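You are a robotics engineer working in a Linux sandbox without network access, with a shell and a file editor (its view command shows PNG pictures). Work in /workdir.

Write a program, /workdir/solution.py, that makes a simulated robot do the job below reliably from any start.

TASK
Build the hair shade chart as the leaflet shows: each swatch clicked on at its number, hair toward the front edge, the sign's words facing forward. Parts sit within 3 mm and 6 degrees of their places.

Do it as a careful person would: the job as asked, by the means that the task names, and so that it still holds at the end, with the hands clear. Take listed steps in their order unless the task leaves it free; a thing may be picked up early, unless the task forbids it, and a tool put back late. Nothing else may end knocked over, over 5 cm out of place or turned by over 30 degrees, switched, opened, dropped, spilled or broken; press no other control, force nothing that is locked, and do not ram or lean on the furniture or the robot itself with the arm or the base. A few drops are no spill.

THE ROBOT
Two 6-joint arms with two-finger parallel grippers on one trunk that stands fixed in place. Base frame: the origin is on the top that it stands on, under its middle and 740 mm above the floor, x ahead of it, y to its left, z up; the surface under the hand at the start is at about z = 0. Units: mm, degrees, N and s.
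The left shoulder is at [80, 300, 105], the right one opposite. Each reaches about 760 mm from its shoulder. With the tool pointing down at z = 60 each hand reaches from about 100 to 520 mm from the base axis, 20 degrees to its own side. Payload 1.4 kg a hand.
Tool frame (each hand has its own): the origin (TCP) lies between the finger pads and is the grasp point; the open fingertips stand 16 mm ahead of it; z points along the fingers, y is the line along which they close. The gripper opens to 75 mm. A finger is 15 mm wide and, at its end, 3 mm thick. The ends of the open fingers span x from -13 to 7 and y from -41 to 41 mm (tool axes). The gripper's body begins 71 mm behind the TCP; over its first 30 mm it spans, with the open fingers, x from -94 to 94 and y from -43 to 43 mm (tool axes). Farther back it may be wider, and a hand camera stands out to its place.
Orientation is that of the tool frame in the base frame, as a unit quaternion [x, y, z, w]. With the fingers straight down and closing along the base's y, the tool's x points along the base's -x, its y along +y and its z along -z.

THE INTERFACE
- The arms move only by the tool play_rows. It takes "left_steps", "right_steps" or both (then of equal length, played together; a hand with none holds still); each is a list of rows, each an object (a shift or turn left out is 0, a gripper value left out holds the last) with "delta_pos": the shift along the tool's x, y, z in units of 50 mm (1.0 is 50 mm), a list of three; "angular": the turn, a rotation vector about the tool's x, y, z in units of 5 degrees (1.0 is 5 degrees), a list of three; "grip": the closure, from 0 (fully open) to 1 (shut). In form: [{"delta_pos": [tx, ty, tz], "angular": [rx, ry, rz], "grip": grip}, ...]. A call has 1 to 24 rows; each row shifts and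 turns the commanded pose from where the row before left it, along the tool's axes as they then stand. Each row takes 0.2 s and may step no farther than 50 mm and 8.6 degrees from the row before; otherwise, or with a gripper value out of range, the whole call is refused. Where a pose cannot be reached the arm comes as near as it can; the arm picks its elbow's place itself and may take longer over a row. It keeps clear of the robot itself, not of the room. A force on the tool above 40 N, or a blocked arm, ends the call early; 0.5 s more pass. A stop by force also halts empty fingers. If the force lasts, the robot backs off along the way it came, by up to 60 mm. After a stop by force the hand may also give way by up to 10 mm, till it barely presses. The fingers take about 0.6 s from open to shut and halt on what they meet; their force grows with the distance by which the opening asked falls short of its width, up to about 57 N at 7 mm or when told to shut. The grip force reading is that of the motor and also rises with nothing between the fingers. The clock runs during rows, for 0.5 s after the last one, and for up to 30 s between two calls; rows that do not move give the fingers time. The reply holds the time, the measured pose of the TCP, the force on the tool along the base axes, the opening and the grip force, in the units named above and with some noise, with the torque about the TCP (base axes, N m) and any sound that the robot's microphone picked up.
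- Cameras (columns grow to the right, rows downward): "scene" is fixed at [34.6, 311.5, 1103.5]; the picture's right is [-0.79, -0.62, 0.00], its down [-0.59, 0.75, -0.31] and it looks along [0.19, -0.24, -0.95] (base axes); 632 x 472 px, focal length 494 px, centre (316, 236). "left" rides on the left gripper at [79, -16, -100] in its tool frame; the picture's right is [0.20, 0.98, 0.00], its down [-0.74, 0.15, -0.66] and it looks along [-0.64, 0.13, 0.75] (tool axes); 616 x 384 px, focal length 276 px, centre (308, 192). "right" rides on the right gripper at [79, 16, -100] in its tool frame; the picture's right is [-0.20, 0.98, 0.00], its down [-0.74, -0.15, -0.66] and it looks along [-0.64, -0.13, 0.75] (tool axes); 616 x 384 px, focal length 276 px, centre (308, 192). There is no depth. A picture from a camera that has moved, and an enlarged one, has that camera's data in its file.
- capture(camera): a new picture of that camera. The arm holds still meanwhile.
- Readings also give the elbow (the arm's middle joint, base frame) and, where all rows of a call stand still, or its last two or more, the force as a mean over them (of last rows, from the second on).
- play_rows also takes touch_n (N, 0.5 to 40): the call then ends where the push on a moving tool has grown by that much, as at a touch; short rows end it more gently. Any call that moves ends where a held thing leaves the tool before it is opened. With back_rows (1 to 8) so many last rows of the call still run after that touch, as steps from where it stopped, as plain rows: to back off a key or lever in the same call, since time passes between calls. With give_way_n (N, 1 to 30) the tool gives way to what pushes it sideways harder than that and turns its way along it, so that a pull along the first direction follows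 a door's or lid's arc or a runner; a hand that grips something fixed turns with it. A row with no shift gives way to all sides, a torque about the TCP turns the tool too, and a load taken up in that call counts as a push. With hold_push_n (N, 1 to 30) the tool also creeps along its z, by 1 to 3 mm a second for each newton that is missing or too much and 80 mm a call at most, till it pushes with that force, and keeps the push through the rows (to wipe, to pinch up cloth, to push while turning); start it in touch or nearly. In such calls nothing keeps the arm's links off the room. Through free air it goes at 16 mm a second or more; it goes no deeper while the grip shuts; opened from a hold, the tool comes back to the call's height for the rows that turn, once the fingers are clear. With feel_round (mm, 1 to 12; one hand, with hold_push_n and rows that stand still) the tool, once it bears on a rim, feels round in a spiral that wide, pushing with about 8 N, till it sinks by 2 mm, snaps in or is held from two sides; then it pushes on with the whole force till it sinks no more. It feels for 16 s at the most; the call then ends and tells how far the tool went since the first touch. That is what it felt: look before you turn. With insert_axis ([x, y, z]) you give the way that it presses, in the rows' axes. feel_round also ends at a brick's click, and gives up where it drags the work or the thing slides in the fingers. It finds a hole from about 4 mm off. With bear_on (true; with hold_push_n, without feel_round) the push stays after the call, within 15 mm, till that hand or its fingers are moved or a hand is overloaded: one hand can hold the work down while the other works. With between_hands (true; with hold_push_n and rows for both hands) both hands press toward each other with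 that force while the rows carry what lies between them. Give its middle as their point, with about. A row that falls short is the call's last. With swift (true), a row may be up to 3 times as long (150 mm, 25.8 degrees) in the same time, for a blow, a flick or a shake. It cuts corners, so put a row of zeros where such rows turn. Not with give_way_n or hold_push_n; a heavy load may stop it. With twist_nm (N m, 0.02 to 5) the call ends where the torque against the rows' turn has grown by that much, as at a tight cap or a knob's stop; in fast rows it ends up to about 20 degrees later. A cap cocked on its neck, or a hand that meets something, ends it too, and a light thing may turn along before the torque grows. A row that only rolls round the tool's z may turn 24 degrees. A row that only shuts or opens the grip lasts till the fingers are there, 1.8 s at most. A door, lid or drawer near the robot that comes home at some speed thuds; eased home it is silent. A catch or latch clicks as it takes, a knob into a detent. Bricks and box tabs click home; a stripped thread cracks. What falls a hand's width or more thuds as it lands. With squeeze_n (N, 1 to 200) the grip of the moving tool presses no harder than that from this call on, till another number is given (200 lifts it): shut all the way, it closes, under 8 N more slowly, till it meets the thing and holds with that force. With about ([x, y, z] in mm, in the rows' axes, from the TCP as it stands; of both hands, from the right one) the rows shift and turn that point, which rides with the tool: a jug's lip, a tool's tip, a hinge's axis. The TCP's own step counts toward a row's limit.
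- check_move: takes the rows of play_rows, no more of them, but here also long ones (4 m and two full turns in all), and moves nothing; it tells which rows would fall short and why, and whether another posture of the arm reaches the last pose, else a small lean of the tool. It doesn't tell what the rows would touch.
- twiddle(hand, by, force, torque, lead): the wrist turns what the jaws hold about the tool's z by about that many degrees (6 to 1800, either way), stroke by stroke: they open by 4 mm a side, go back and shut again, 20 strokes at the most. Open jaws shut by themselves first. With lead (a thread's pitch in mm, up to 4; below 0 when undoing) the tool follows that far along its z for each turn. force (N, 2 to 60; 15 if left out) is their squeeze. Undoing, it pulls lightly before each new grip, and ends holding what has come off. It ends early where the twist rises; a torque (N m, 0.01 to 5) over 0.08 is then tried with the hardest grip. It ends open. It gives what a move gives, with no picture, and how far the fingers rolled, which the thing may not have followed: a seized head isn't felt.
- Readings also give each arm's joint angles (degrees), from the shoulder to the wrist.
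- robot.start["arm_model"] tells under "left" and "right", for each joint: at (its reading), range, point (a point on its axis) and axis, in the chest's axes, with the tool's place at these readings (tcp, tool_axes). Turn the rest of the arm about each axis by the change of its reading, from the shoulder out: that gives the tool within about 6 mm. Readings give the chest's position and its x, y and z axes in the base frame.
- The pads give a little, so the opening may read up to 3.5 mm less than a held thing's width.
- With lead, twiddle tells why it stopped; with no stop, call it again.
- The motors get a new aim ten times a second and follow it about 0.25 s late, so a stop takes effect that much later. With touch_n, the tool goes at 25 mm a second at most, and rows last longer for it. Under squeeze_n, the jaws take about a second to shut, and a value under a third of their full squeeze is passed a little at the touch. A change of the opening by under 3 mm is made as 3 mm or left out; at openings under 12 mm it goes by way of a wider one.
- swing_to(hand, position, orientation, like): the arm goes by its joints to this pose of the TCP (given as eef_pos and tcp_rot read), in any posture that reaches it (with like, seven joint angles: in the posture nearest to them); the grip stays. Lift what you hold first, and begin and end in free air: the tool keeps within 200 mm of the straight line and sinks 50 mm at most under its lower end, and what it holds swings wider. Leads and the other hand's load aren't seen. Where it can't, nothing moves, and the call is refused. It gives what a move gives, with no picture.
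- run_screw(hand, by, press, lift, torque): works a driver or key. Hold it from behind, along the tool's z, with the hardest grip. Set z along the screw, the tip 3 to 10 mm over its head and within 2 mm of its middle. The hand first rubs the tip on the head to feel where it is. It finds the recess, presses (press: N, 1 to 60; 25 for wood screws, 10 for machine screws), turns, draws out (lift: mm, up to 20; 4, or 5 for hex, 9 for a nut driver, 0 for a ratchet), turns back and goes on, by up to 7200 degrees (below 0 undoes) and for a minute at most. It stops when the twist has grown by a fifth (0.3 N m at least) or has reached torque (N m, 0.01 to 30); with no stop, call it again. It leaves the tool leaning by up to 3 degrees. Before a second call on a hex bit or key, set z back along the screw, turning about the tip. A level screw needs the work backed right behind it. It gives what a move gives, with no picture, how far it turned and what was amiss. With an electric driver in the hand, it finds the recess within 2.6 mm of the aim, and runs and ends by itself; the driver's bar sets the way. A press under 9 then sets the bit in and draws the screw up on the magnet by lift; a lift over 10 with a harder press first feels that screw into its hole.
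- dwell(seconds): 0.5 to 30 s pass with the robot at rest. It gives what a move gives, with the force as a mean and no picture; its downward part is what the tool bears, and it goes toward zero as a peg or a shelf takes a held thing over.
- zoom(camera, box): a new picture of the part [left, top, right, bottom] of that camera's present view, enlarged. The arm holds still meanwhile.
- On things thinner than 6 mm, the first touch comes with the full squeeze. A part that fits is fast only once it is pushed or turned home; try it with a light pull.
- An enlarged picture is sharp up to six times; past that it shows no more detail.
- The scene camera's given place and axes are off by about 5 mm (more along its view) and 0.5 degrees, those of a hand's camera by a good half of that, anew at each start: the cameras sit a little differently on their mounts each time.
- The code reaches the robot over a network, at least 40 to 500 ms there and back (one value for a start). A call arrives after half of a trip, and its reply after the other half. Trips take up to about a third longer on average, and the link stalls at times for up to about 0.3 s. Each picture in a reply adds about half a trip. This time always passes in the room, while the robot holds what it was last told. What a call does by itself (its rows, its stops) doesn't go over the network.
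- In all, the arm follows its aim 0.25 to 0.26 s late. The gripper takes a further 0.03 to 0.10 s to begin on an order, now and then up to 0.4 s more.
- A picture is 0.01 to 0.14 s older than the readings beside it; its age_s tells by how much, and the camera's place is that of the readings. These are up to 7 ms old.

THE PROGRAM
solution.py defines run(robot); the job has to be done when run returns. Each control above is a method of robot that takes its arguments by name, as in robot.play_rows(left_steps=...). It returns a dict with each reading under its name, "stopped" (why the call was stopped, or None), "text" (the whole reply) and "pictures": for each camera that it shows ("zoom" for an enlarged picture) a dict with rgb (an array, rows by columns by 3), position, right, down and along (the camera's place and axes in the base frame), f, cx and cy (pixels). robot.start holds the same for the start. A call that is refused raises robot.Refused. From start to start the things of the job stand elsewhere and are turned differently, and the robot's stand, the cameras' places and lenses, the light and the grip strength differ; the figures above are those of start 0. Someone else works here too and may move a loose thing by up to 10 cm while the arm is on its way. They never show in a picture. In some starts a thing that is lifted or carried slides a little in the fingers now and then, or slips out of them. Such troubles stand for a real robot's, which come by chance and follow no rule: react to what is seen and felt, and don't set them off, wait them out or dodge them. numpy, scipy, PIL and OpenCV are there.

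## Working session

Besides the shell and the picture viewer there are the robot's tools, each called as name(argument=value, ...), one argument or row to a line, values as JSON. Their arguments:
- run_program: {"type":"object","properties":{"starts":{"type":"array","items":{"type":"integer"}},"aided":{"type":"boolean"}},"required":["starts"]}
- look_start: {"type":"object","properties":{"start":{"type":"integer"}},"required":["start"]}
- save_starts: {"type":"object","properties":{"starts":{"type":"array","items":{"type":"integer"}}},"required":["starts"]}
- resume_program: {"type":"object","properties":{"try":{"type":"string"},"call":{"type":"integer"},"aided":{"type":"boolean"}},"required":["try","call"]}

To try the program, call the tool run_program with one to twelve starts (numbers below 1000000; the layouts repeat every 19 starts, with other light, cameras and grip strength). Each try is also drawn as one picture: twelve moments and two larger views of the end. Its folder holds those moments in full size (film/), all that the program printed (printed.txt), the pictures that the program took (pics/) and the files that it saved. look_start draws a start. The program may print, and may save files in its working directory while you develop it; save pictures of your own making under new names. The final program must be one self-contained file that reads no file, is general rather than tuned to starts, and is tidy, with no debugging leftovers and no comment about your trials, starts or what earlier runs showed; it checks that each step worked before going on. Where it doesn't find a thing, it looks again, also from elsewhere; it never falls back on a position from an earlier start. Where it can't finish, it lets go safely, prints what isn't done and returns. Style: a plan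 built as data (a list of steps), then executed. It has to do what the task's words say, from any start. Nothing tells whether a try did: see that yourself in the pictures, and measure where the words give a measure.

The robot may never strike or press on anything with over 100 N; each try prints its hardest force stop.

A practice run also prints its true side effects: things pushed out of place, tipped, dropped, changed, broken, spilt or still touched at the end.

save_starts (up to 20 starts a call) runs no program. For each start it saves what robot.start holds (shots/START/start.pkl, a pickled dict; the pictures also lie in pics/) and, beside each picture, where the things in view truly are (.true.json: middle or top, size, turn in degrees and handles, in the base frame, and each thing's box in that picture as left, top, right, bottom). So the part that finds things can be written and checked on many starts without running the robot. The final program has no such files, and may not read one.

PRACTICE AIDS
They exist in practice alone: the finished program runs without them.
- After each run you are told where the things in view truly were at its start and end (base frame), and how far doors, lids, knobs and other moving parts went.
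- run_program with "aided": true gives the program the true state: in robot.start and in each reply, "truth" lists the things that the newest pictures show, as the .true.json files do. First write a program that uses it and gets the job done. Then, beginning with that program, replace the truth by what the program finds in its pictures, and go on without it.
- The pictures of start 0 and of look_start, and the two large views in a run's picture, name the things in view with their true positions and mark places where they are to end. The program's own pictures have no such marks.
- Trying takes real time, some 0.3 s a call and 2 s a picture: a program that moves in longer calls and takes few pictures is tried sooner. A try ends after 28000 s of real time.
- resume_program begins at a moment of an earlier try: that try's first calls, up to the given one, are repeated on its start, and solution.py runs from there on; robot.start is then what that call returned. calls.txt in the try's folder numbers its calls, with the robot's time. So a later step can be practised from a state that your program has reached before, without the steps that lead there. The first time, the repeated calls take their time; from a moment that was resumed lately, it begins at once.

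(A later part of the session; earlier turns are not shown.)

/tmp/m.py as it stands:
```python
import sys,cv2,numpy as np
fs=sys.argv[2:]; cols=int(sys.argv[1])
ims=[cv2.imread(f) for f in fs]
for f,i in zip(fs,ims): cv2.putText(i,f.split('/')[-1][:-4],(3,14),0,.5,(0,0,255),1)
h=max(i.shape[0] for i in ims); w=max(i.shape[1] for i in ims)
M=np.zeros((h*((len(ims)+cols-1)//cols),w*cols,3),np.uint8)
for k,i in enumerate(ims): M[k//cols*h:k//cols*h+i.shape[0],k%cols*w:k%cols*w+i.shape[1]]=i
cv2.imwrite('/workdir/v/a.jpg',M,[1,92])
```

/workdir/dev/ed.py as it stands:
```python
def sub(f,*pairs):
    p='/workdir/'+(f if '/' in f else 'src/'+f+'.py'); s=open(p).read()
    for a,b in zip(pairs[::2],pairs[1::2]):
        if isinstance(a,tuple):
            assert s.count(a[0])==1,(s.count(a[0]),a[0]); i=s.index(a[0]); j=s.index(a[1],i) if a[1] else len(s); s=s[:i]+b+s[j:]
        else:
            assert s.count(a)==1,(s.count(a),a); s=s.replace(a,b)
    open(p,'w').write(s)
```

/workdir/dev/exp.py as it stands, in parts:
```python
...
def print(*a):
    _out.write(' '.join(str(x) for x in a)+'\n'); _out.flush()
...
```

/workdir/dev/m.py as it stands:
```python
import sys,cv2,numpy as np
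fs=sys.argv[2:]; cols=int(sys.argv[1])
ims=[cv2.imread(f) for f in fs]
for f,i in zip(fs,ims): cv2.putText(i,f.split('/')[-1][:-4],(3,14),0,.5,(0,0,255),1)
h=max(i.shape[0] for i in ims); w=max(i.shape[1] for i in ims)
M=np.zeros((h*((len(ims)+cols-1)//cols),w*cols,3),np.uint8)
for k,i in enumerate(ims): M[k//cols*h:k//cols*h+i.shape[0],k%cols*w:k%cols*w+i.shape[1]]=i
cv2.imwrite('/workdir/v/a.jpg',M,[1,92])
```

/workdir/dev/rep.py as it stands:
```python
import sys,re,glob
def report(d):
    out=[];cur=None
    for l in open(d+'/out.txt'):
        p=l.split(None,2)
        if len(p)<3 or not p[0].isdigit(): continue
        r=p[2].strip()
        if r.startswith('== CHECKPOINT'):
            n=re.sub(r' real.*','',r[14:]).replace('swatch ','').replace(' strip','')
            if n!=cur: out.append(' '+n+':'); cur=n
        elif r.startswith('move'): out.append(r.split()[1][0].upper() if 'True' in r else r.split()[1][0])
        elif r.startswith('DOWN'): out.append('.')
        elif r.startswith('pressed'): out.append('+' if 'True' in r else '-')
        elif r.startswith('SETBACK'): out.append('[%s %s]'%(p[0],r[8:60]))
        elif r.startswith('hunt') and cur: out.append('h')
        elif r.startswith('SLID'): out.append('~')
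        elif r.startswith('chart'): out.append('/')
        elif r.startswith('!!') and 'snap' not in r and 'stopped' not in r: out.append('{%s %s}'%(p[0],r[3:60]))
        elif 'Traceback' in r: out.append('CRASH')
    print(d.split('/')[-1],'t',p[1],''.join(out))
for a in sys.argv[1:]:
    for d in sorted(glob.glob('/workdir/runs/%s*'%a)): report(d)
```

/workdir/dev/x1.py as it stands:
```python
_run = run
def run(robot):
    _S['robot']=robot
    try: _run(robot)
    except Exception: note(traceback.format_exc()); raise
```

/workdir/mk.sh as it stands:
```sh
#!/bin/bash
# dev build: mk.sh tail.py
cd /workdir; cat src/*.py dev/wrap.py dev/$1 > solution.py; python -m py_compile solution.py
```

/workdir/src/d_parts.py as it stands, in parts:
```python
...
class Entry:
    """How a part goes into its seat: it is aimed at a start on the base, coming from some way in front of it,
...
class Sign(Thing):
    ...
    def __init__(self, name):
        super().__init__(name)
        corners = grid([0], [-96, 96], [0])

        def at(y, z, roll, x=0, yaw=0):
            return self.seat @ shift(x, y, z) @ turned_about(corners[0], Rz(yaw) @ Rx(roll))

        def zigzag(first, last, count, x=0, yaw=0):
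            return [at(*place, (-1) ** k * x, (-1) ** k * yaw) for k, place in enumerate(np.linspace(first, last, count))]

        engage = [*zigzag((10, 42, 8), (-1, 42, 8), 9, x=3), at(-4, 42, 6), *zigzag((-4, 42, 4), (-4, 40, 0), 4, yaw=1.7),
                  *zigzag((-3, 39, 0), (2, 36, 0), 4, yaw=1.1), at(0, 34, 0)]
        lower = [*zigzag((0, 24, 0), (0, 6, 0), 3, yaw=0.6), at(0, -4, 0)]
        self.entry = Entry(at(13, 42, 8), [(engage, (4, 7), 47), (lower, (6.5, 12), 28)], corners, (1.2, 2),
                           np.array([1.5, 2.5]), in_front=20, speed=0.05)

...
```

View /workdir/v/a.jpg

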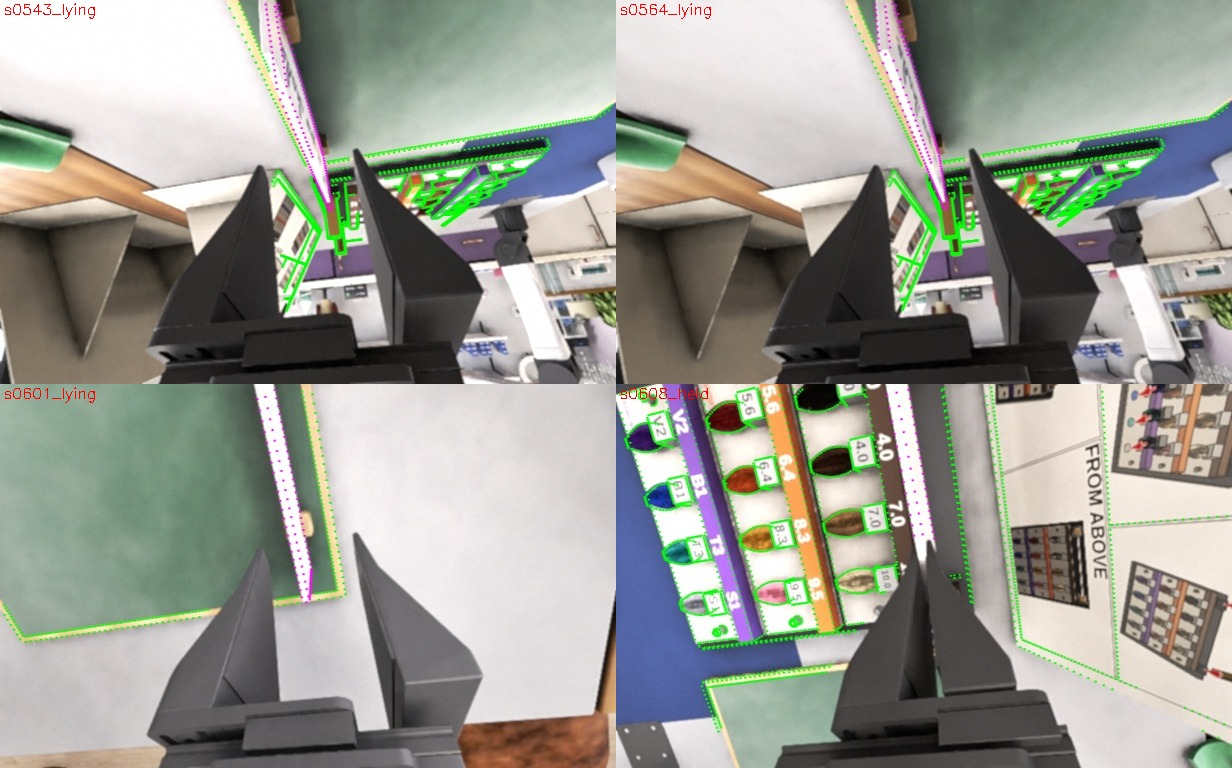

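```bash
cd /workdir && cat > /tmp/e.py <<'E'
exec(open('/workdir/dev/ed.py').read())
sub('d_parts','zigzag((10, 42, 8), (-1, 42, 8), 9, x=3), at(-4, 42, 6)','zigzag((10, 42, 10.5), (-1, 42, 10), 9, x=3), at(-4, 42, 7.5)',
'Entry(at(13, 42, 8),','Entry(at(13, 42, 10.5),')
E
python /tmp/e.py; ./mk.sh x1.py; cp -r src keep/src_045; python -c "
import random,os
random.seed(45)
used={int(d.split('start')[1]) for d in os.listdir('runs')}|{int(d) for d in os.listdir('shots')}
for lay in (11,11,2,7,6):
    while True:
        s=random.randrange(1000000)
        if s%19==lay and s not in used: print(s,lay); break
print(792159%19,615200%19)"
```

```text
437980 11
317919 11
98308 2
266634 7
621971 6
11 18
```

run_program(
  starts=[259418,437980,98308,266634,621971,374234],
)

```text
start 259418: the program ran to its end; ended at 1296 s after 548 calls; force stops 0; side effects: none; picture: runs/045_start259418/film.png
truly, at the start (base frame, mm): chart base middle [337.0, 48.0, 15.0], turned -88.0 degrees; sign post middle [229.0, -407.0, 35.0], turned -68.0 degrees; sign post middle [427.0, -363.0, 41.0], turned 7.0 degrees; chart sign middle [470.0, -240.0, 37.0], turned -90.0 degrees; fashion shade strip middle [335.0, 380.0, 16.0], turned -90.0 degrees; natural shade strip middle [227.0, 380.0, 16.0], turned -90.0 degrees; warm shade strip middle [443.0, 380.0, 16.0], turned -90.0 degrees; hair swatch middle [299.0, -291.0, 14.0], turned -90.0 degrees; hair swatch middle [385.0, -238.0, 14.0], turned -90.0 degrees; hair swatch middle [213.0, -185.0, 14.0], turned -90.0 degrees; hair swatch middle [299.0, -132.0, 14.0], turned -90.0 degrees; hair swatch middle [385.0, -132.0, 14.0], turned -90.0 degrees; hair swatch middle [217.0, -295.0, 14.0], turned -10.0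 degrees; hair swatch middle [299.0, -185.0, 14.0], turned -90.0 degrees; hair swatch middle [299.0, -238.0, 14.0], turned -90.0 degrees; hair swatch middle [213.0, -238.0, 14.0], turned -90.0 degrees
truly, at the end (base frame, mm): chart base middle [337.0, 48.0, 15.0], turned -88.0 degrees; sign post middle [468.0, -47.0, 51.0], turned 92.0 degrees; sign post middle [461.0, 152.0, 51.0], turned -88.0 degrees; chart sign middle [465.0, 52.0, 63.0], turned -88.0 degrees; fashion shade strip middle [233.0, 44.0, 26.0], turned -88.0 degrees; natural shade strip middle [401.0, 50.0, 26.0], turned -88.0 degrees; warm shade strip middle [317.0, 48.0, 26.0], turned -88.0 degrees; hair swatch middle [391.0, 128.0, 29.0], turned -88.0 degrees; hair swatch middle [393.0, 76.0, 29.0], turned -88.0 degrees; hair swatch middle [394.0, 24.0, 29.0], turned -89.0 degrees; hair swatch middle [396.0, -28.0, 29.0], turned -87.0 degrees; hair swatch middle [307.0, 126.0, 29.0], turned -88.0 degrees; hair swatch middle [309.0, 74.0, 29.0], turned -89.0 degrees; hair swatch middle [311.0, 22.0, 29.0], turned -88.0 degrees; hair swatch middle [312.0, -30.0, 29.0], turned -88.0 degrees; hair swatch middle [223.0, 122.0, 29.0], turned -88.0 degrees
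Setback: it is not where it seemed to be
The shade chart is built.

start 437980: the program ran to its end; ended at 1145 s after 467 calls; force stops 0; side effects: none; picture: runs/045_start437980/film.png
truly, at the start (base frame, mm): chart base middle [337.0, 48.0, 15.0], turned -88.0 degrees; sign post middle [229.0, -407.0, 35.0], turned -68.0 degrees; sign post middle [427.0, -363.0, 41.0], turned 7.0 degrees; chart sign middle [470.0, -240.0, 37.0], turned -90.0 degrees; fashion shade strip middle [335.0, 380.0, 16.0], turned -90.0 degrees; natural shade strip middle [227.0, 380.0, 16.0], turned -90.0 degrees; warm shade strip middle [443.0, 380.0, 16.0], turned -90.0 degrees; hair swatch middle [299.0, -291.0, 14.0], turned -90.0 degrees; hair swatch middle [385.0, -238.0, 14.0], turned -90.0 degrees; hair swatch middle [213.0, -185.0, 14.0], turned -90.0 degrees; hair swatch middle [299.0, -132.0, 14.0], turned -90.0 degrees; hair swatch middle [385.0, -132.0, 14.0], turned -90.0 degrees; hair swatch middle [217.0, -295.0, 14.0], turned -10.0 degrees; hair swatch middle [299.0, -185.0, 14.0], turned -90.0 degrees; hair swatch middle [299.0, -238.0, 14.0], turned -90.0 degrees; hair swatch middle [213.0, -238.0, 14.0], turned -90.0 degrees
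truly, at the end (base frame, mm): chart base middle [337.0, 48.0, 15.0], turned -88.0 degrees; sign post middle [461.0, 153.0, 51.0], turned -88.0 degrees; sign post middle [468.0, -48.0, 51.0], turned 92.0 degrees; chart sign middle [464.0, 52.0, 63.0], turned -88.0 degrees; fashion shade strip middle [233.0, 44.0, 26.0], turned -88.0 degrees; natural shade strip middle [401.0, 51.0, 26.0], turned -88.0 degrees; warm shade strip middle [316.0, 48.0, 26.0], turned -88.0 degrees; hair swatch middle [391.0, 128.0, 29.0], turned -88.0 degrees; hair swatch middle [392.0, 76.0, 29.0], turned -88.0 degrees; hair swatch middle [394.0, 24.0, 29.0], turned -88.0 degrees; hair swatch middle [396.0, -28.0, 29.0], turned -86.0 degrees; hair swatch middle [306.0, 125.0, 29.0], turned -88.0 degrees; hair swatch middle [308.0, 73.0, 29.0], turned -87.0 degrees; hair swatch middle [310.0, 21.0, 29.0], turned -88.0 degrees; hair swatch middle [312.0, -31.0, 29.0], turned -88.0 degrees; hair swatch middle [223.0, 122.0, 29.0], turned -87.0 degrees
The shade chart is built.

start 98308: the program ran to its end; ended at 1364 s after 627 calls; force stops 0; side effects: none; picture: runs/045_start98308/film.png
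truly, at the start (base frame, mm): chart base middle [330.0, 70.0, 15.0], turned -90.0 degrees; sign post middle [539.0, -335.0, 9.0], turned -57.0 degrees; sign post middle [330.0, -373.0, 41.0], turned 97.0 degrees; chart sign middle [470.0, -240.0, 37.0], turned -90.0 degrees; fashion shade strip middle [332.0, 336.0, 16.0], turned 95.0 degrees; natural shade strip middle [227.0, 380.0, 16.0], turned -90.0 degrees; warm shade strip middle [443.0, 380.0, 16.0], turned -90.0 degrees; hair swatch middle [299.0, -291.0, 14.0], turned -90.0 degrees; hair swatch middle [385.0, -238.0, 14.0], turned -90.0 degrees; hair swatch middle [213.0, -185.0, 14.0], turned -90.0 degrees; hair swatch middle [299.0, -132.0, 14.0], turned -90.0 degrees; hair swatch middle [385.0, -132.0, 14.0], turned -90.0 degrees; hair swatch middle [213.0, -291.0, 14.0], turned -90.0 degrees; hair swatch middle [299.0, -185.0, 14.0], turned -90.0 degrees; hair swatch middle [299.0, -238.0, 14.0], turned -90.0 degrees; hair swatch middle [213.0, -238.0, 14.0], turned -90.0 degrees
truly, at the end (base frame, mm): chart base middle [330.0, 70.0, 15.0], turned -90.0 degrees; sign post middle [458.0, -30.0, 51.0], turned 90.0 degrees; sign post middle [458.0, 170.0, 51.0], turned -90.0 degrees; chart sign middle [458.0, 70.0, 63.0], turned -90.0 degrees; fashion shade strip middle [226.0, 70.0, 26.0], turned -90.0 degrees; natural shade strip middle [395.0, 70.0, 26.0], turned -90.0 degrees; warm shade strip middle [310.0, 71.0, 26.0], turned -90.0 degrees; hair swatch middle [387.0, 148.0, 29.0], turned -90.0 degrees; hair swatch middle [387.0, 96.0, 29.0], turned -90.0 degrees; hair swatch middle [387.0, 45.0, 29.0], turned -92.0 degrees; hair swatch middle [387.0, -9.0, 29.0], turned -88.0 degrees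; hair swatch middle [303.0, 148.0, 29.0], turned -89.0 degrees; hair swatch middle [303.0, 97.0, 29.0], turned -91.0 degrees; hair swatch middle [303.0, 45.0, 29.0], turned -91.0 degrees; hair swatch middle [303.0, -7.0, 29.0], turned -90.0 degrees; hair swatch middle [218.0, 148.0, 29.0], turned -90.0 degrees
Setback: stopped in row 5 (left hand): the held thing left the tool; the commanded pose is now the measured one
Setback: stopped in row 14 (right hand): the held thing left the tool; the commanded pose is now the measured one
Setback: stopped in row 4 (right hand): the held thing left the tool; the commanded pose is now the measured one
The shade chart is built.

start 266634: the program ran to its end; ended at 1147 s after 554 calls; force stops 0; side effects: none; picture: runs/045_start266634/film.png
truly, at the start (base frame, mm): chart base middle [348.0, 92.0, 15.0], turned -91.0 degrees; sign post middle [331.0, -414.0, 9.0], turned -77.0 degrees; sign post middle [314.0, -337.0, 41.0], turned 12.0 degrees; chart sign middle [470.0, -240.0, 37.0], turned -90.0 degrees; fashion shade strip middle [335.0, 380.0, 16.0], turned -90.0 degrees; natural shade strip middle [227.0, 380.0, 16.0], turned -90.0 degrees; warm shade strip middle [443.0, 380.0, 16.0], turned -90.0 degrees; hair swatch middle [299.0, -291.0, 14.0], turned -90.0 degrees; hair swatch middle [385.0, -238.0, 14.0], turned -90.0 degrees; hair swatch middle [213.0, -185.0, 14.0], turned -90.0 degrees; hair swatch middle [299.0, -132.0, 14.0], turned -90.0 degrees; hair swatch middle [379.0, -129.0, 14.0], turned -2.0 degrees; hair swatch middle [221.0, -302.0, 14.0], turned 12.0 degrees; hair swatch middle [299.0, -185.0, 14.0], turned -90.0 degrees; hair swatch middle [287.0, -230.0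, 14.0], turned -104.0 degrees; hair swatch middle [213.0, -238.0, 14.0], turned -90.0 degrees
truly, at the end (base frame, mm): chart base middle [348.0, 92.0, 15.0], turned -91.0 degrees; sign post middle [474.0, -11.0, 51.0], turned 89.0 degrees; sign post middle [478.0, 189.0, 51.0], turned -91.0 degrees; chart sign middle [476.0, 88.0, 63.0], turned -91.0 degrees; fashion shade strip middle [244.0, 94.0, 26.0], turned -91.0 degrees; natural shade strip middle [412.0, 90.0, 26.0], turned -91.0 degrees; warm shade strip middle [328.0, 91.0, 26.0], turned -91.0 degrees; hair swatch middle [406.0, 168.0, 29.0], turned -91.0 degrees; hair swatch middle [405.0, 117.0, 29.0], turned -92.0 degrees; hair swatch middle [404.0, 65.0, 29.0], turned -91.0 degrees; hair swatch middle [403.0, 13.0, 29.0], turned -91.0 degrees; hair swatch middle [323.0, 169.0, 29.0], turned -91.0 degrees; hair swatch middle [322.0, 118.0, 29.0], turned -93.0 degrees; hair swatch middle [320.0, 66.0, 29.0], turned -91.0 degrees; hair swatch middle [319.0, 14.0, 29.0], turned -92.0 degrees; hair swatch middle [238.0, 172.0, 29.0], turned -91.0 degrees
The shade chart is built.

start 621971: the program ran to its end; ended at 1318 s after 550 calls; force stops 0; side effects: none; picture: runs/045_start621971/film.png
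truly, at the start (base frame, mm): chart base middle [343.0, 55.0, 15.0], turned -88.0 degrees; sign post middle [445.0, -198.0, 41.0], turned -20.0 degrees; sign post middle [297.0, -335.0, 41.0], turned -43.0 degrees; chart sign middle [475.0, -243.0, 37.0], turned -89.0 degrees; fashion shade strip middle [337.0, 391.0, 16.0], turned -89.0 degrees; natural shade strip middle [229.0, 389.0, 16.0], turned -89.0 degrees; warm shade strip middle [486.0, 462.0, 17.0], turned -78.0 degrees; hair swatch middle [305.0, -298.0, 14.0], turned -89.0 degrees; hair swatch middle [390.0, -243.0, 14.0], turned -89.0 degrees; hair swatch middle [217.0, -194.0, 14.0], turned -89.0 degrees; hair swatch middle [301.0, -139.0, 14.0], turned -89.0 degrees; hair swatch middle [387.0, -137.0, 14.0], turned -89.0 degrees; hair swatch middle [219.0, -300.0, 14.0], turned -89.0 degrees; hair swatch middle [303.0, -192.0, 14.0], turned -89.0 degrees; hair swatch middle [304.0, -245.0, 14.0], turned -89.0 degrees; hair swatch middle [218.0, -247.0, 14.0], turned -89.0 degrees
truly, at the end (base frame, mm): chart base middle [343.0, 55.0, 15.0], turned -88.0 degrees; sign post middle [474.0, -42.0, 51.0], turned 91.0 degrees; sign post middle [468.0, 159.0, 51.0], turned -88.0 degrees; chart sign middle [471.0, 59.0, 63.0], turned -88.0 degrees; fashion shade strip middle [239.0, 53.0, 26.0], turned -88.0 degrees; natural shade strip middle [407.0, 57.0, 26.0], turned -89.0 degrees; warm shade strip middle [322.0, 55.0, 26.0], turned -89.0 degrees; hair swatch middle [398.0, 135.0, 29.0], turned -89.0 degrees; hair swatch middle [399.0, 83.0, 29.0], turned -89.0 degrees; hair swatch middle [400.0, 31.0, 29.0], turned -89.0 degrees; hair swatch middle [402.0, -21.0, 29.0], turned -90.0 degrees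; hair swatch middle [314.0, 133.0, 29.0], turned -91.0 degrees; hair swatch middle [315.0, 81.0, 29.0], turned -89.0 degrees; hair swatch middle [316.0, 28.0, 29.0], turned -88.0 degrees; hair swatch middle [317.0, -23.0, 29.0], turned -90.0 degrees; hair swatch middle [230.0, 131.0, 29.0], turned -90.0 degrees
The shade chart is built.

start 374234: the program ran to its end; ended at 1452 s after 630 calls; force stops 0; side effects: none; picture: runs/045_start374234/film.png
truly, at the start (base frame, mm): chart base middle [355.0, 52.0, 15.0], turned -90.0 degrees; sign post middle [480.0, -422.0, 9.0], turned -138.0 degrees; sign post middle [297.0, -339.0, 41.0], turned -136.0 degrees; chart sign middle [470.0, -240.0, 37.0], turned -90.0 degrees; fashion shade strip middle [336.0, 373.0, 16.0], turned -90.0 degrees; natural shade strip middle [228.0, 373.0, 16.0], turned -90.0 degrees; warm shade strip middle [471.0, 428.0, 16.0], turned -85.0 degrees; hair swatch middle [299.0, -291.0, 14.0], turned -90.0 degrees; hair swatch middle [385.0, -238.0, 14.0], turned -90.0 degrees; hair swatch middle [213.0, -185.0, 14.0], turned -90.0 degrees; hair swatch middle [299.0, -132.0, 14.0], turned -90.0 degrees; hair swatch middle [385.0, -132.0, 14.0], turned -90.0 degrees; hair swatch middle [213.0, -291.0, 14.0], turned -90.0 degrees; hair swatch middle [299.0, -185.0, 14.0], turned -90.0 degrees; hair swatch middle [299.0, -238.0, 14.0], turned -90.0 degrees; hair swatch middle [213.0, -238.0, 14.0], turned -90.0 degrees
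truly, at the end (base frame, mm): chart base middle [355.0, 52.0, 15.0], turned -90.0 degrees; sign post middle [482.0, -49.0, 51.0], turned 90.0 degrees; sign post middle [483.0, 152.0, 51.0], turned -90.0 degrees; chart sign middle [482.0, 52.0, 63.0], turned -90.0 degrees; fashion shade strip middle [251.0, 52.0, 26.0], turned -90.0 degrees; natural shade strip middle [419.0, 51.0, 26.0], turned -90.0 degrees; warm shade strip middle [335.0, 52.0, 26.0], turned -90.0 degrees; hair swatch middle [412.0, 129.0, 29.0], turned -90.0 degrees; hair swatch middle [412.0, 77.0, 29.0], turned -91.0 degrees; hair swatch middle [412.0, 26.0, 29.0], turned -92.0 degrees; hair swatch middle [412.0, -27.0, 29.0], turned -90.0 degrees; hair swatch middle [328.0, 130.0, 29.0], turned -91.0 degrees; hair swatch middle [328.0, 78.0, 29.0], turned -90.0 degrees; hair swatch middle [327.0, 26.0, 29.0], turned -91.0 degrees; hair swatch middle [327.0, -26.0, 29.0], turned -92.0 degrees; hair swatch middle [244.0, 130.0, 29.0], turned -91.0 degrees
Setback: it is not where it seemed to be
Setback: it is not where it seemed to be
Setback: it is not where it seemed to be
The shade chart is built.
```

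```bash
cd /workdir; python dev/rep.py 045 | sed 's/stopped in row [0-9]* (\(left\|right\) hand): the held thing left t\?/slip/g; s/it is not where it seemed to be/not there/g' | cut -c1-420; for s in 259418 374234; do grep -B8 "SETBACK" runs/045_start$s/out.txt | grep -v -E "settle|confirm" | cut -c1-170; done
```

```text
045_start259418 t 1296  natural:L[44 not there]/hL. warm:L. fashion:L./ 1.0:rL.+ 4.0:R.+ 7.0:R.+ 10.0:R.+/ 5.6:R..+ 6.4:R.+ 8.3:R..+ 9.5:R..+/ V2:rR......+ B1:rR. T3:L.+ S1:R.+/ left post:rL. right post:R./ sign:R../ end:
045_start266634 t 1147  natural:L. warm:L. fashion:L./ 1.0:rrL.+ 4.0:rL.+ 7.0:R.+ 10.0:R.+/ natural:L/ 5.6:rL.+ 6.4:R.+ 8.3:R..+ 9.5:R.+/ V2:rL. B1:R.+ T3:L. S1:R.+/ left post:L.h right post:rrrR./ sign:R../ end:
045_start374234 t 1451  natural:L. warm:L. fashion:L./ 1.0:rL.+ 4.0:R.+ 7.0:R.+ 10.0:R..+/h 5.6:rR.+ 6.4:rrR.+ 8.3:R.+ 9.5:R.+/ V2:rR.+ B1:R.+ T3:R.+ S1:R.+/ left post:rL. right post:rrR./ sign:R..[513 not there]/hR[534 not there]/hhhhhR[593 not there]/hL/ end:
045_start437980 t 1145  natural:L. warm:L. fashion:L./ 1.0:rL.+ 4.0:R..+ 7.0:R.+ 10.0:R.+/ 5.6:R.+ 6.4:R.+ 8.3:R.+ 9.5:R.+/ V2:R.+ B1:rR.+ T3:L.+ S1:R.+/ left post:rL. right post:R./ sign:R../ end:
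045_start621971 t 1318  natural:L. warm:L. fashion:L./ 1.0:rL.+ 4.0:R....+ 7.0:R..+ 10.0:R.+/h natural:L/ 5.6:R.+ 6.4:rrR.+ 8.3:R..+ 9.5:R.+/ V2:rR.+ B1:R.+ T3:L.+ S1:R....+/ left post:rL. right post:R./ sign:R../ end:
045_start98308 t 1364  natural:L[47 sliph]/hL. warm:L. fashion:L./ 1.0:rhrL.+ 4.0:R.+ 7.0:R.+ 10.0:R.+/ natural:L/ 5.6:R.+ 6.4:rR.+ 8.3:R.+ 9.5:R.+/ V2:rR.+ B1:R.+ T3:L.+ S1:R.+/ left post:rL. right post:rr[484 slip]/h left post:L right post:rr[527 slip]/hrR./ sign:R../ end:
41 113   review warm strip [-0.19 -0.14 0. 0. 0. 0.07] [0.72 0.64 0. 0.88] [439.35 374.39 5.9 ]
41 113   review fashion strip [-0.11 -0.15 0. 0. 0. -0.01] [0.75 0.65 0. 0.84] [331.38 374.97 6. ]
41 113 == CHECKPOINT natural strip real 248 cpu 44 rss 527
41 113  move left 0.02 True  [395.35 45.14 16. ] 2 0 grip [ 0. -0.13 -0.99] [32.1 0. 12.5]
44 122   look left False [ 1.07 -1.55 0.52 0.62 0.3 -0. ] sigma [3.59 3.85 2.86 0.81 0.79 0.69] 0.61 994
44 122   lying natural strip [ 9.91 5.54 0.55 0.46 -0.65 -0.24] [0.24 0.45 0. ]
44 122   lying natural strip [ 9.88 -13.88 2.15 -0.51 -2.33 -0.13] [0.29 0.46 0. ]
44 122   DISMISS natural strip [223.4 375.48 6. ]
44 122 SETBACK it is not where it seemed to be
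503 1157   aim [[-0.33 0.11 -1.77] [-0.42 0.1 -1.72]]
508 1181   DOWN [[ 1.43 0.66 36.42] [ 0.99 0.66 36.48]] [-0.8 -0.8 -0.7]
510 1188   DOWN [[ 0.59 1.76 -1.08] [ 0.15 1.76 0.49]] [-0.9 0.3 -0.8]
513 1191   look right True [ 0.8 0.4 0.23 -0.18 0.12 0.12] sigma [1.17 1.16 1.24 0.31 0.3 0.3 ] 0.72 908
513 1191   lying sign [ 1.13 -0.27 -0.19 0.28 -1.33 0.13] [0.35 0.59 0. ]
513 1191   lying sign [-6.43 4.37 0.43 0.75 -0.38 1.27] [0.18 0.43 0. ]
513 1191   DISMISS sign [478.92 46.17 32. ]
513 1191 SETBACK it is not where it seemed to be
--
529 1207   hunt sign [487.53 37.4 16. ] 0 0 [0.6 0.9 0.17 0.03]
531 1237 == CHECKPOINT sign real 2183 cpu 201 rss 720
531 1237  move right 1.81 True  [478.92 46.16 32. ] 0 0 grip [ 0. 0.66 -0.75] [ 0. -45. 52.]
534 1243   look right False [-1.03 0.57 1.33 -0.24 0. -0.13] sigma [1.08 1.07 1.16 0.29 0.28 0.28] 0.59 1846
534 1243   lying sign [-7.38 -0.02 -1.64 -0.02 -1.67 0.07] [0.19 0.57 0. ]
534 1243   lying sign [-9.62 0.1 1.65 3.96 -9.54 -0.42] [0.33 0.71 0. ]
534 1243   DISMISS sign [487.53 37.4 16. ]
534 1243 SETBACK it is not where it seemed to be
--
585 1358   review sign [-2.01 0.3 -0. -0. 0. 1.98] [ 0.18 0.36 -0.47 0.83] [455.63 48.9 86.04]
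585 1358   DISMISS sign [455.63 48.9 86.04]
590 1358   hunt sign [491.05 42.94 14.85] 0 2 [0.48 0.86 0.71 0.04]
590 1358  move right 2.49 True  [478.92 46.1 32. ] 0 0 grip [ 0. 0.66 -0.75] [ 0. -45. 52.]
593 1381   look right False [-0.47 0.68 0.71 0.11 -0.13 -0.02] sigma [1.12 1.11 1.15 0.29 0.29 0.29] 0.64 1823
593 1381   lying sign [-5.16 -0.02 -1.01 -0.08 -3.98 0.35] [0.13 0.44 0. ]
593 1381   lying sign [-7.03 -0.39 -2.26 -1.07 -5.43 2.98] [0.16 0.4 0. ]
593 1381   DISMISS sign [491.05 42.94 14.85]
593 1381 SETBACK it is not where it seemed to be
```

```bash
cd /workdir && python dev/m.py 2 runs/045_start374234/s0513_lying.jpg runs/045_start374234/s0534_lying.jpg $(ls runs/045_start374234/s06*_lying.jpg | tail -1) $(ls runs/045_start437980/s04*_lying.jpg | tail -1); grep -E "confirm sign|hunt sign|lying sign|review sign" runs/045_start374234/out.txt | tail -22 | cut -c1-140; for f in runs/04[045]*/out.txt; do grep "confirm sign" $f | tail -1 | cut -c1-100; done; grep -h "confirm natural" runs/045_start{266634,621971,98308}/out.txt | cut -c1-100 | head -24
```

```text
100 227   confirm sign [ 0. 0.01 0. -0. -0. -0. ] [0.67 0.8 1.41]
197 438   confirm sign [-0.02 0.01 0. -0. 0. 0. ] [0.67 0.8 1.38]
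316 712   confirm sign [-0.01 0.01 0. -0. -0. 0. ] [0.68 0.81 1.41]
410 918   confirm sign [-0.01 0. 0. -0. -0. 0.01] [0.69 0.8 1.41]
490 1113   confirm sign [-0.01 0. 0. -0. -0. 0.01] [0.69 0.81 1.41]
495 1136   lying sign [ 0.74 3.95 0.43 0.48 -1.67 0.25] [0.41 0.74 0. ]
513 1191   lying sign [ 1.13 -0.27 -0.19 0.28 -1.33 0.13] [0.35 0.59 0. ]
513 1191   lying sign [-6.43 4.37 0.43 0.75 -0.38 1.27] [0.18 0.43 0. ]
529 1207   hunt sign [487.53 37.4 16. ] 0 0 [0.6 0.9 0.17 0.03]
534 1243   lying sign [-7.38 -0.02 -1.64 -0.02 -1.67 0.07] [0.19 0.57 0. ]
534 1243   lying sign [-9.62 0.1 1.65 3.96 -9.54 -0.42] [0.33 0.71 0. ]
550 1260   hunt sign [455.63 48.9 86.04] 0 1 [ 0.57 0.97 0.19 -0.02]
564 1302   hunt sign [526.71 -47.1 1.74] 180 37 [ 0.35 0.76 0. -0.39]
571 1319   hunt sign [ 389.66 -480.84 -0. ] 90 0 [ 0.37 0.3 1. -0.23]
577 1331   hunt sign [ 186.62 -496.82 -0. ] 90 0 [ 0.36 0.24 1.01 -0.29]
585 1358   review sign [-2.01 0.3 -0. -0. 0. 1.98] [ 0.18 0.36 -0.47 0.83] [455.63 48.9 86.04]
590 1358   hunt sign [491.05 42.94 14.85] 0 2 [0.48 0.86 0.71 0.04]
593 1381   lying sign [-5.16 -0.02 -1.01 -0.08 -3.98 0.35] [0.13 0.44 0. ]
593 1381   lying sign [-7.03 -0.39 -2.26 -1.07 -5.43 2.98] [0.16 0.4 0. ]
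608 1397   hunt sign [481.03 47.33 28. ] 0 0 [0.58 0.95 1.4 0.68]
613 1420   lying sign [-2.77 -1.9 0.14 -0.09 -0.37 0.03] [0.4 0.9 0. ]
628 1435   confirm sign [ 0.23 0.88 -0. 0. 0. -0.06] [0.59 0.95 1.39]
549 1301   confirm sign [ 1.4 -1.87 -0. -0. -0. -0.18] [0.59 0.83 1.24]
516 1217   confirm sign [ 1.25 -0.64 -0. 0. -0. -0.11] [0.66 0.74 1.32]
590 1292   confirm sign [ 0.5 0.08 -0. 0. -0. 0.03] [0.64 0.91 1.43]
577 1455   confirm sign [ 1.19 -1.36 0. 0. -0. 0.1 ] [0.71 0.57 1.27]
528 1089   confirm sign [ 0.17 0.76 -0. -0. -0. 0. ] [0.57 0.88 1.04]
542 1278   confirm sign [ 0.9 -0.94 0. -0. -0. -0.07] [0.6 0.94 1.36]
631 1502   confirm sign [ 0.18 -0.62 -0. 0. -0. -0.05] [0.54 0.94 1.33]
496 1127   confirm sign [ 0.91 -0.61 0. -0. 0. -0.31] [0.56 0.91 1.35]
511 1087   confirm sign [ 0.75 -1.05 -0. -0. -0. -0.04] [0.62 0.94 1.36]
672 1502   confirm sign [ 1.16 -0.13 0. -0. 0. -0.21] [0.55 0.95 1.19]
547 1325   confirm sign [ 1.06 -1.41 0. -0. 0. 0.08] [0.62 0.92 1.36]
514 1075   confirm sign [ 0.92 -1.46 0. 0. 0. -0.3 ] [0.59 0.95 1.32]
546 1278   confirm sign [ 0.73 -0.77 -0. 0. -0. -0.15] [0.55 0.95 1.31]
552 1134   confirm sign [ 1.06 -1.33 0. 0. 0. -0.25] [0.61 0.94 1.28]
628 1435   confirm sign [ 0.23 0.88 -0. 0. 0. -0.06] [0.59 0.95 1.39]
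465 1126   confirm sign [ 0.34 -0.45 0. -0. 0. -0.17] [0.59 0.94 1.43]
548 1300   confirm sign [ 0.8 0.88 -0. 0. 0. 0.15] [0.58 0.97 1.29]
625 1348   confirm sign [ 0.52 -0.05 0. 0. 0. 0.29] [0.6 0.93 1.29]
107 215   confirm natural strip [-0.31 -0.15 0. -0. 0. -0.03] [0.71 0.7 0. ]
225 463   confirm natural strip [-0. 0.13 0. -0. 0. -0.23] [0.26 0.67 0. ]
247 498   confirm natural strip [-0. 0.13 0. -0. 0. -0.23] [0.26 0.68 0. ]
348 702   confirm natural strip [-0.08 0.24 0. -0. 0. -0.19] [0.26 0.68 0. ]
441 882   confirm natural strip [-0. 0.19 0. -0. 0. -0.05] [0.26 0.68 0. ]
512 1049   confirm natural strip [-0.07 0.11 0. -0. 0. -0.08] [0.26 0.68 0. ]
552 1134   confirm natural strip [-0.05 0.18 0. -0. 0. -0.07] [0.27 0.73 0. ]
99 237   confirm natural strip [-0.01 -0.27 0. -0. 0. -0.01] [0.74 0.7 0. ]
211 500   confirm natural strip [-0.02 0.07 0. -0. 0. -0.06] [0.26 0.67 0. ]
232 542   confirm natural strip [-0.02 0.08 0. -0. 0. -0.05] [0.26 0.67 0. ]
342 807   confirm natural strip [ 0.17 0.02 0. -0. 0. -0.01] [0.27 0.67 0. ]
450 1063   confirm natural strip [ 0.08 0.02 0. -0. 0. 0. ] [0.27 0.67 0. ]
510 1204   confirm natural strip [ 0.02 -0.03 0. -0. 0. -0.02] [0.28 0.66 0. ]
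548 1300   confirm natural strip [ 0.01 -0.02 0. -0. 0. -0.02] [0.28 0.72 0. ]
129 273   confirm natural strip [ 0.22 -0.46 0. -0. 0. -0.01] [0.74 0.65 0. ]
227 480   confirm natural strip [ 0.6 -0.22 0. -0. 0. -0.09] [0.28 0.61 0. ]
248 516   confirm natural strip [ 0.6 -0.22 0. -0. 0. -0.08] [0.27 0.62 0. ]
337 697   confirm natural strip [ 0.27 -0.19 0. -0. 0. 0.01] [0.28 0.62 0. ]
433 904   confirm natural strip [ 0.32 -0.15 0. -0. 0. -0.03] [0.3 0.63 0. ]
502 1074   confirm natural strip [ 0.31 -0.11 0. -0. 0. -0.01] [0.3 0.63 0. ]
544 1171   confirm natural strip [ 0.29 -0.12 0. -0. 0. -0.01] [0.3 0.62 0. ]
586 1259   confirm natural strip [ 0.25 -0.17 0. -0. 0. -0.05] [0.3 0.62 0. ]
625 1348   confirm natural strip [ 0.12 -0.17 0. -0. 0. -0.07] [0.31 0.67 0. ]
```

View /workdir/v/a.jpg

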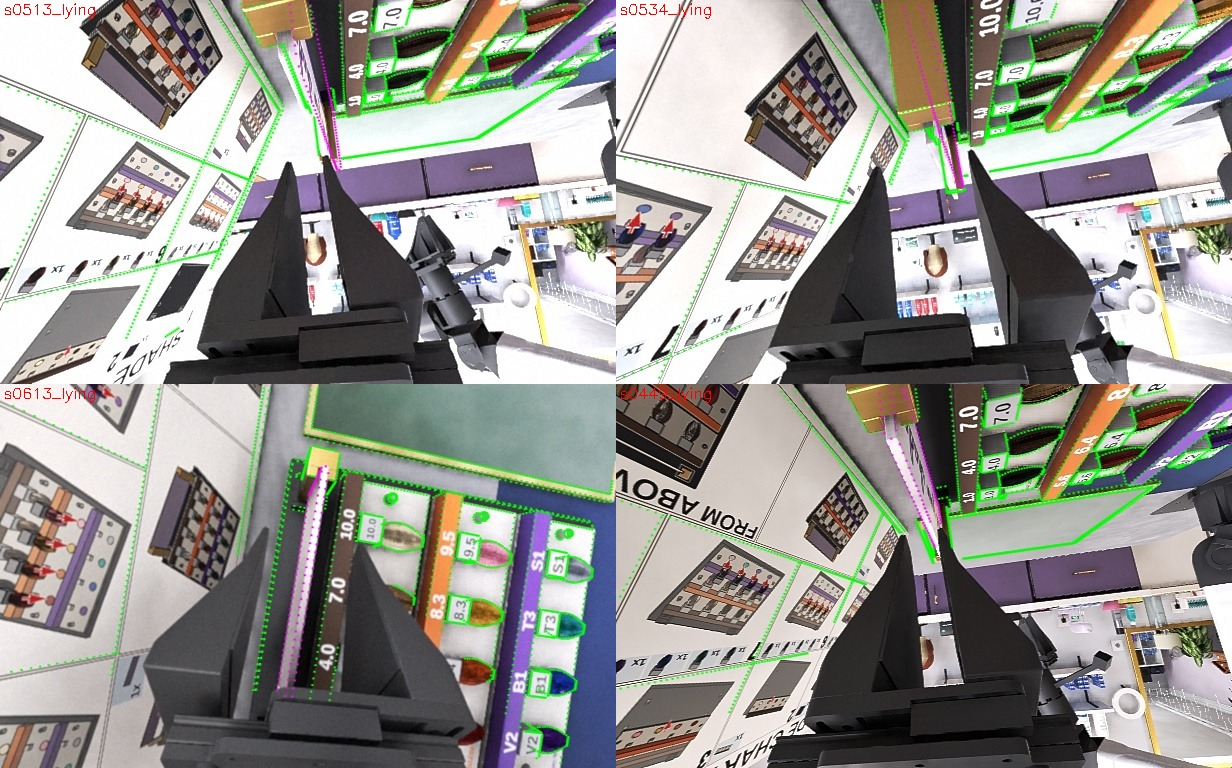

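```bash
cd /workdir && sed -n '/^def search/,$p' src/e_find.py; awk '/CHECKPOINT swatch V2/{p=1} /CHECKPOINT swatch B1/{p=0} p' runs/045_start259418/out.txt | grep -E "DOWN|in hand| move|RESULT|aim" | cut -c1-130 | tail -26;  awk '/CHECKPOINT swatch 4.0/{p=1} /CHECKPOINT swatch 7.0/{p=0} p' runs/045_start621971/out.txt | grep -E "DOWN|in hand| move|RESULT|aim" | cut -c1-130
```

```text
def search(view, thing, area, floor, blockers=(), keep=6):
    """The likeliest sighting of a thing within an area."""
    found, loose = [], 1.5 + 0.012 * norm(thing.shape.hi - thing.shape.lo)

    def consider(T, sigma, tries=300, doubt=0.0):
        seen = Sighting(view, thing, T, sigma, blockers, tries=tries)
        seen.evidence -= doubt + (0.15 if thing.pinches and not is_borne(thing, seen.T, floor) else 0)
        found.append(seen)
        found.sort(key=lambda seen: -seen.evidence)

    for tried, stance in enumerate(thing.stances, 1):
        for guess in guesses(view, thing, area, stance, floor, keep):
            for T in rested(thing, guess, floor, view.T[:3, 3]) if thing.pinches else [guess]:
                consider(T, (loose, loose, 0, 0, 0, 18 / loose), doubt=0.1 * (tried > thing.usual))
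            if found[0].evidence > 0.35:
                break
        if tried >= thing.usual and found[0].evidence > 0.25:
            return found[0]
    for T in [seen.T for seen in found[:3]] + [thing.T] if thing.pinches else ():
        if T is not None:
            consider(T, (3, 3, 2, *[24 / loose] * 3), 2000, 0.1)
    return found[0]
342 798   aim [[-0.63 -0.32 1.4 ]]
343 802   DOWN [[-2.64 0.65 3.57]] [-0.6 -1.7 2.1]
345 805   in hand swatch V2 [ 1.6 0.44 0.34 0.03 -0.18 0.16] [0.18 0.81 0.42]
345 805   aim [[-2.32 0.45 -1.12]]
346 809   aim [[-2.14 0.39 -1.25]]
347 811   aim [[-2.04 -0.53 -1.85]]
348 814   aim [[-1.97 -1.36 -1.9 ]]
350 820   DOWN [[-2.01 0.36 2.94]] [-1.7 -0.7 1.6]
352 824   in hand swatch V2 [ 1.48 0.42 0.12 -0.02 -0.83 0.2 ] [0.18 0.8 0.44]
352 824   aim [[0.67 1.68 1.98]]
353 827   aim [[0.55 1.62 1.55]]
354 830   aim [[ 0.72 0.84 -0.93]]
355 833   aim [[ 0.89 -0.63 -0.58]]
357 839   DOWN [[-2.14 0.8 3.04]] [-0.7 -0.6 3.6]
359 842   in hand swatch V2 [ 1.56 0.42 0.1 -0.01 -0.92 0.19] [0.18 0.82 0.45]
359 842   aim [[-0.86 0.33 1.83]]
360 846   aim [[-0.82 0.52 2.01]]
361 848   aim [[-0.53 -0.77 -2.75]]
362 852   DOWN [[-2.3 0.69 2.52]] [-1.4 -0.2 2.9]
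365 856   in hand swatch V2 [ 1.54 0.41 0.35 0.02 -0.05 0.16] [0.18 0.78 0.41]
365 856   aim [[-1.54 -1.21 -0.07]]
366 860   aim [[-0.81 -1.23 -2.59]]
367 863   aim [[-1.12 0.19 -0.11]]
368 865   aim [[-0.41 -0.14 2.2 ]]
369 869   DOWN [[-1.52 0.34 2.29]] [-0.5 -0.9 2.3]
372 872   RESULT swatch V2 [ 0.27 -0.19 1.49 -0.41 -2.95 -0.58]
130 324  move right 0.61 True  [414.3 85.7 20.2] 1 0 grip [ 0.5 0. -0.87] [-4. 0. 9.5]
138 343   in hand swatch 4.0 [ 0.46 -0.22 -0.05 -0.03 0. -0.07] [0.17 0.85 0.16]
140 347   in hand swatch 4.0 [ 0.76 -0.18 -0.35 -0.03 -0.24 -0.06] [0.16 0.84 0.16]
140 347   aim [[-1.4 -1.04 -1.33]]
141 350   aim [[-0.22 -0.22 2.58]]
142 354   DOWN [[0.04 0.02 4.02]] [-2.1 -0.2 1.9]
144 357   in hand swatch 4.0 [ 0.42 -0.15 -0.09 -0.03 0.25 -0.05] [0.17 0.78 0.18]
144 357   aim [[0.51 0.74 2.12]]
145 361   DOWN [[-0.11 0.86 3.93]] [-1.9 -1.5 3. ]
147 365   in hand swatch 4.0 [ 0.41 -0.22 -0.08 -0.02 0.3 -0.08] [0.16 0.82 0.18]
147 365   aim [[-0.81 -0.09 -0.72]]
148 368   aim [[-1.21 0.41 -3.13]]
149 371   aim [[-0.65 -0.05 -2.75]]
150 374   DOWN [[-0.11 0.55 3.97]] [-2.4 -1. 2.6]
152 378   in hand swatch 4.0 [ 0.37 -0.17 -0.19 -0.01 0.51 -0.08] [0.16 0.78 0.22]
152 378   aim [[1.28 0.78 2.34]]
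153 381   aim [[ 0.11 -0.6 -2.39]]
154 385   DOWN [[-0.07 0.19 0.32]] [-1.1 -1.2 3. ]
157 388   RESULT swatch 4.0 [-0.42 0.24 1.58 0.34 -1.63 -0.4 ]
```

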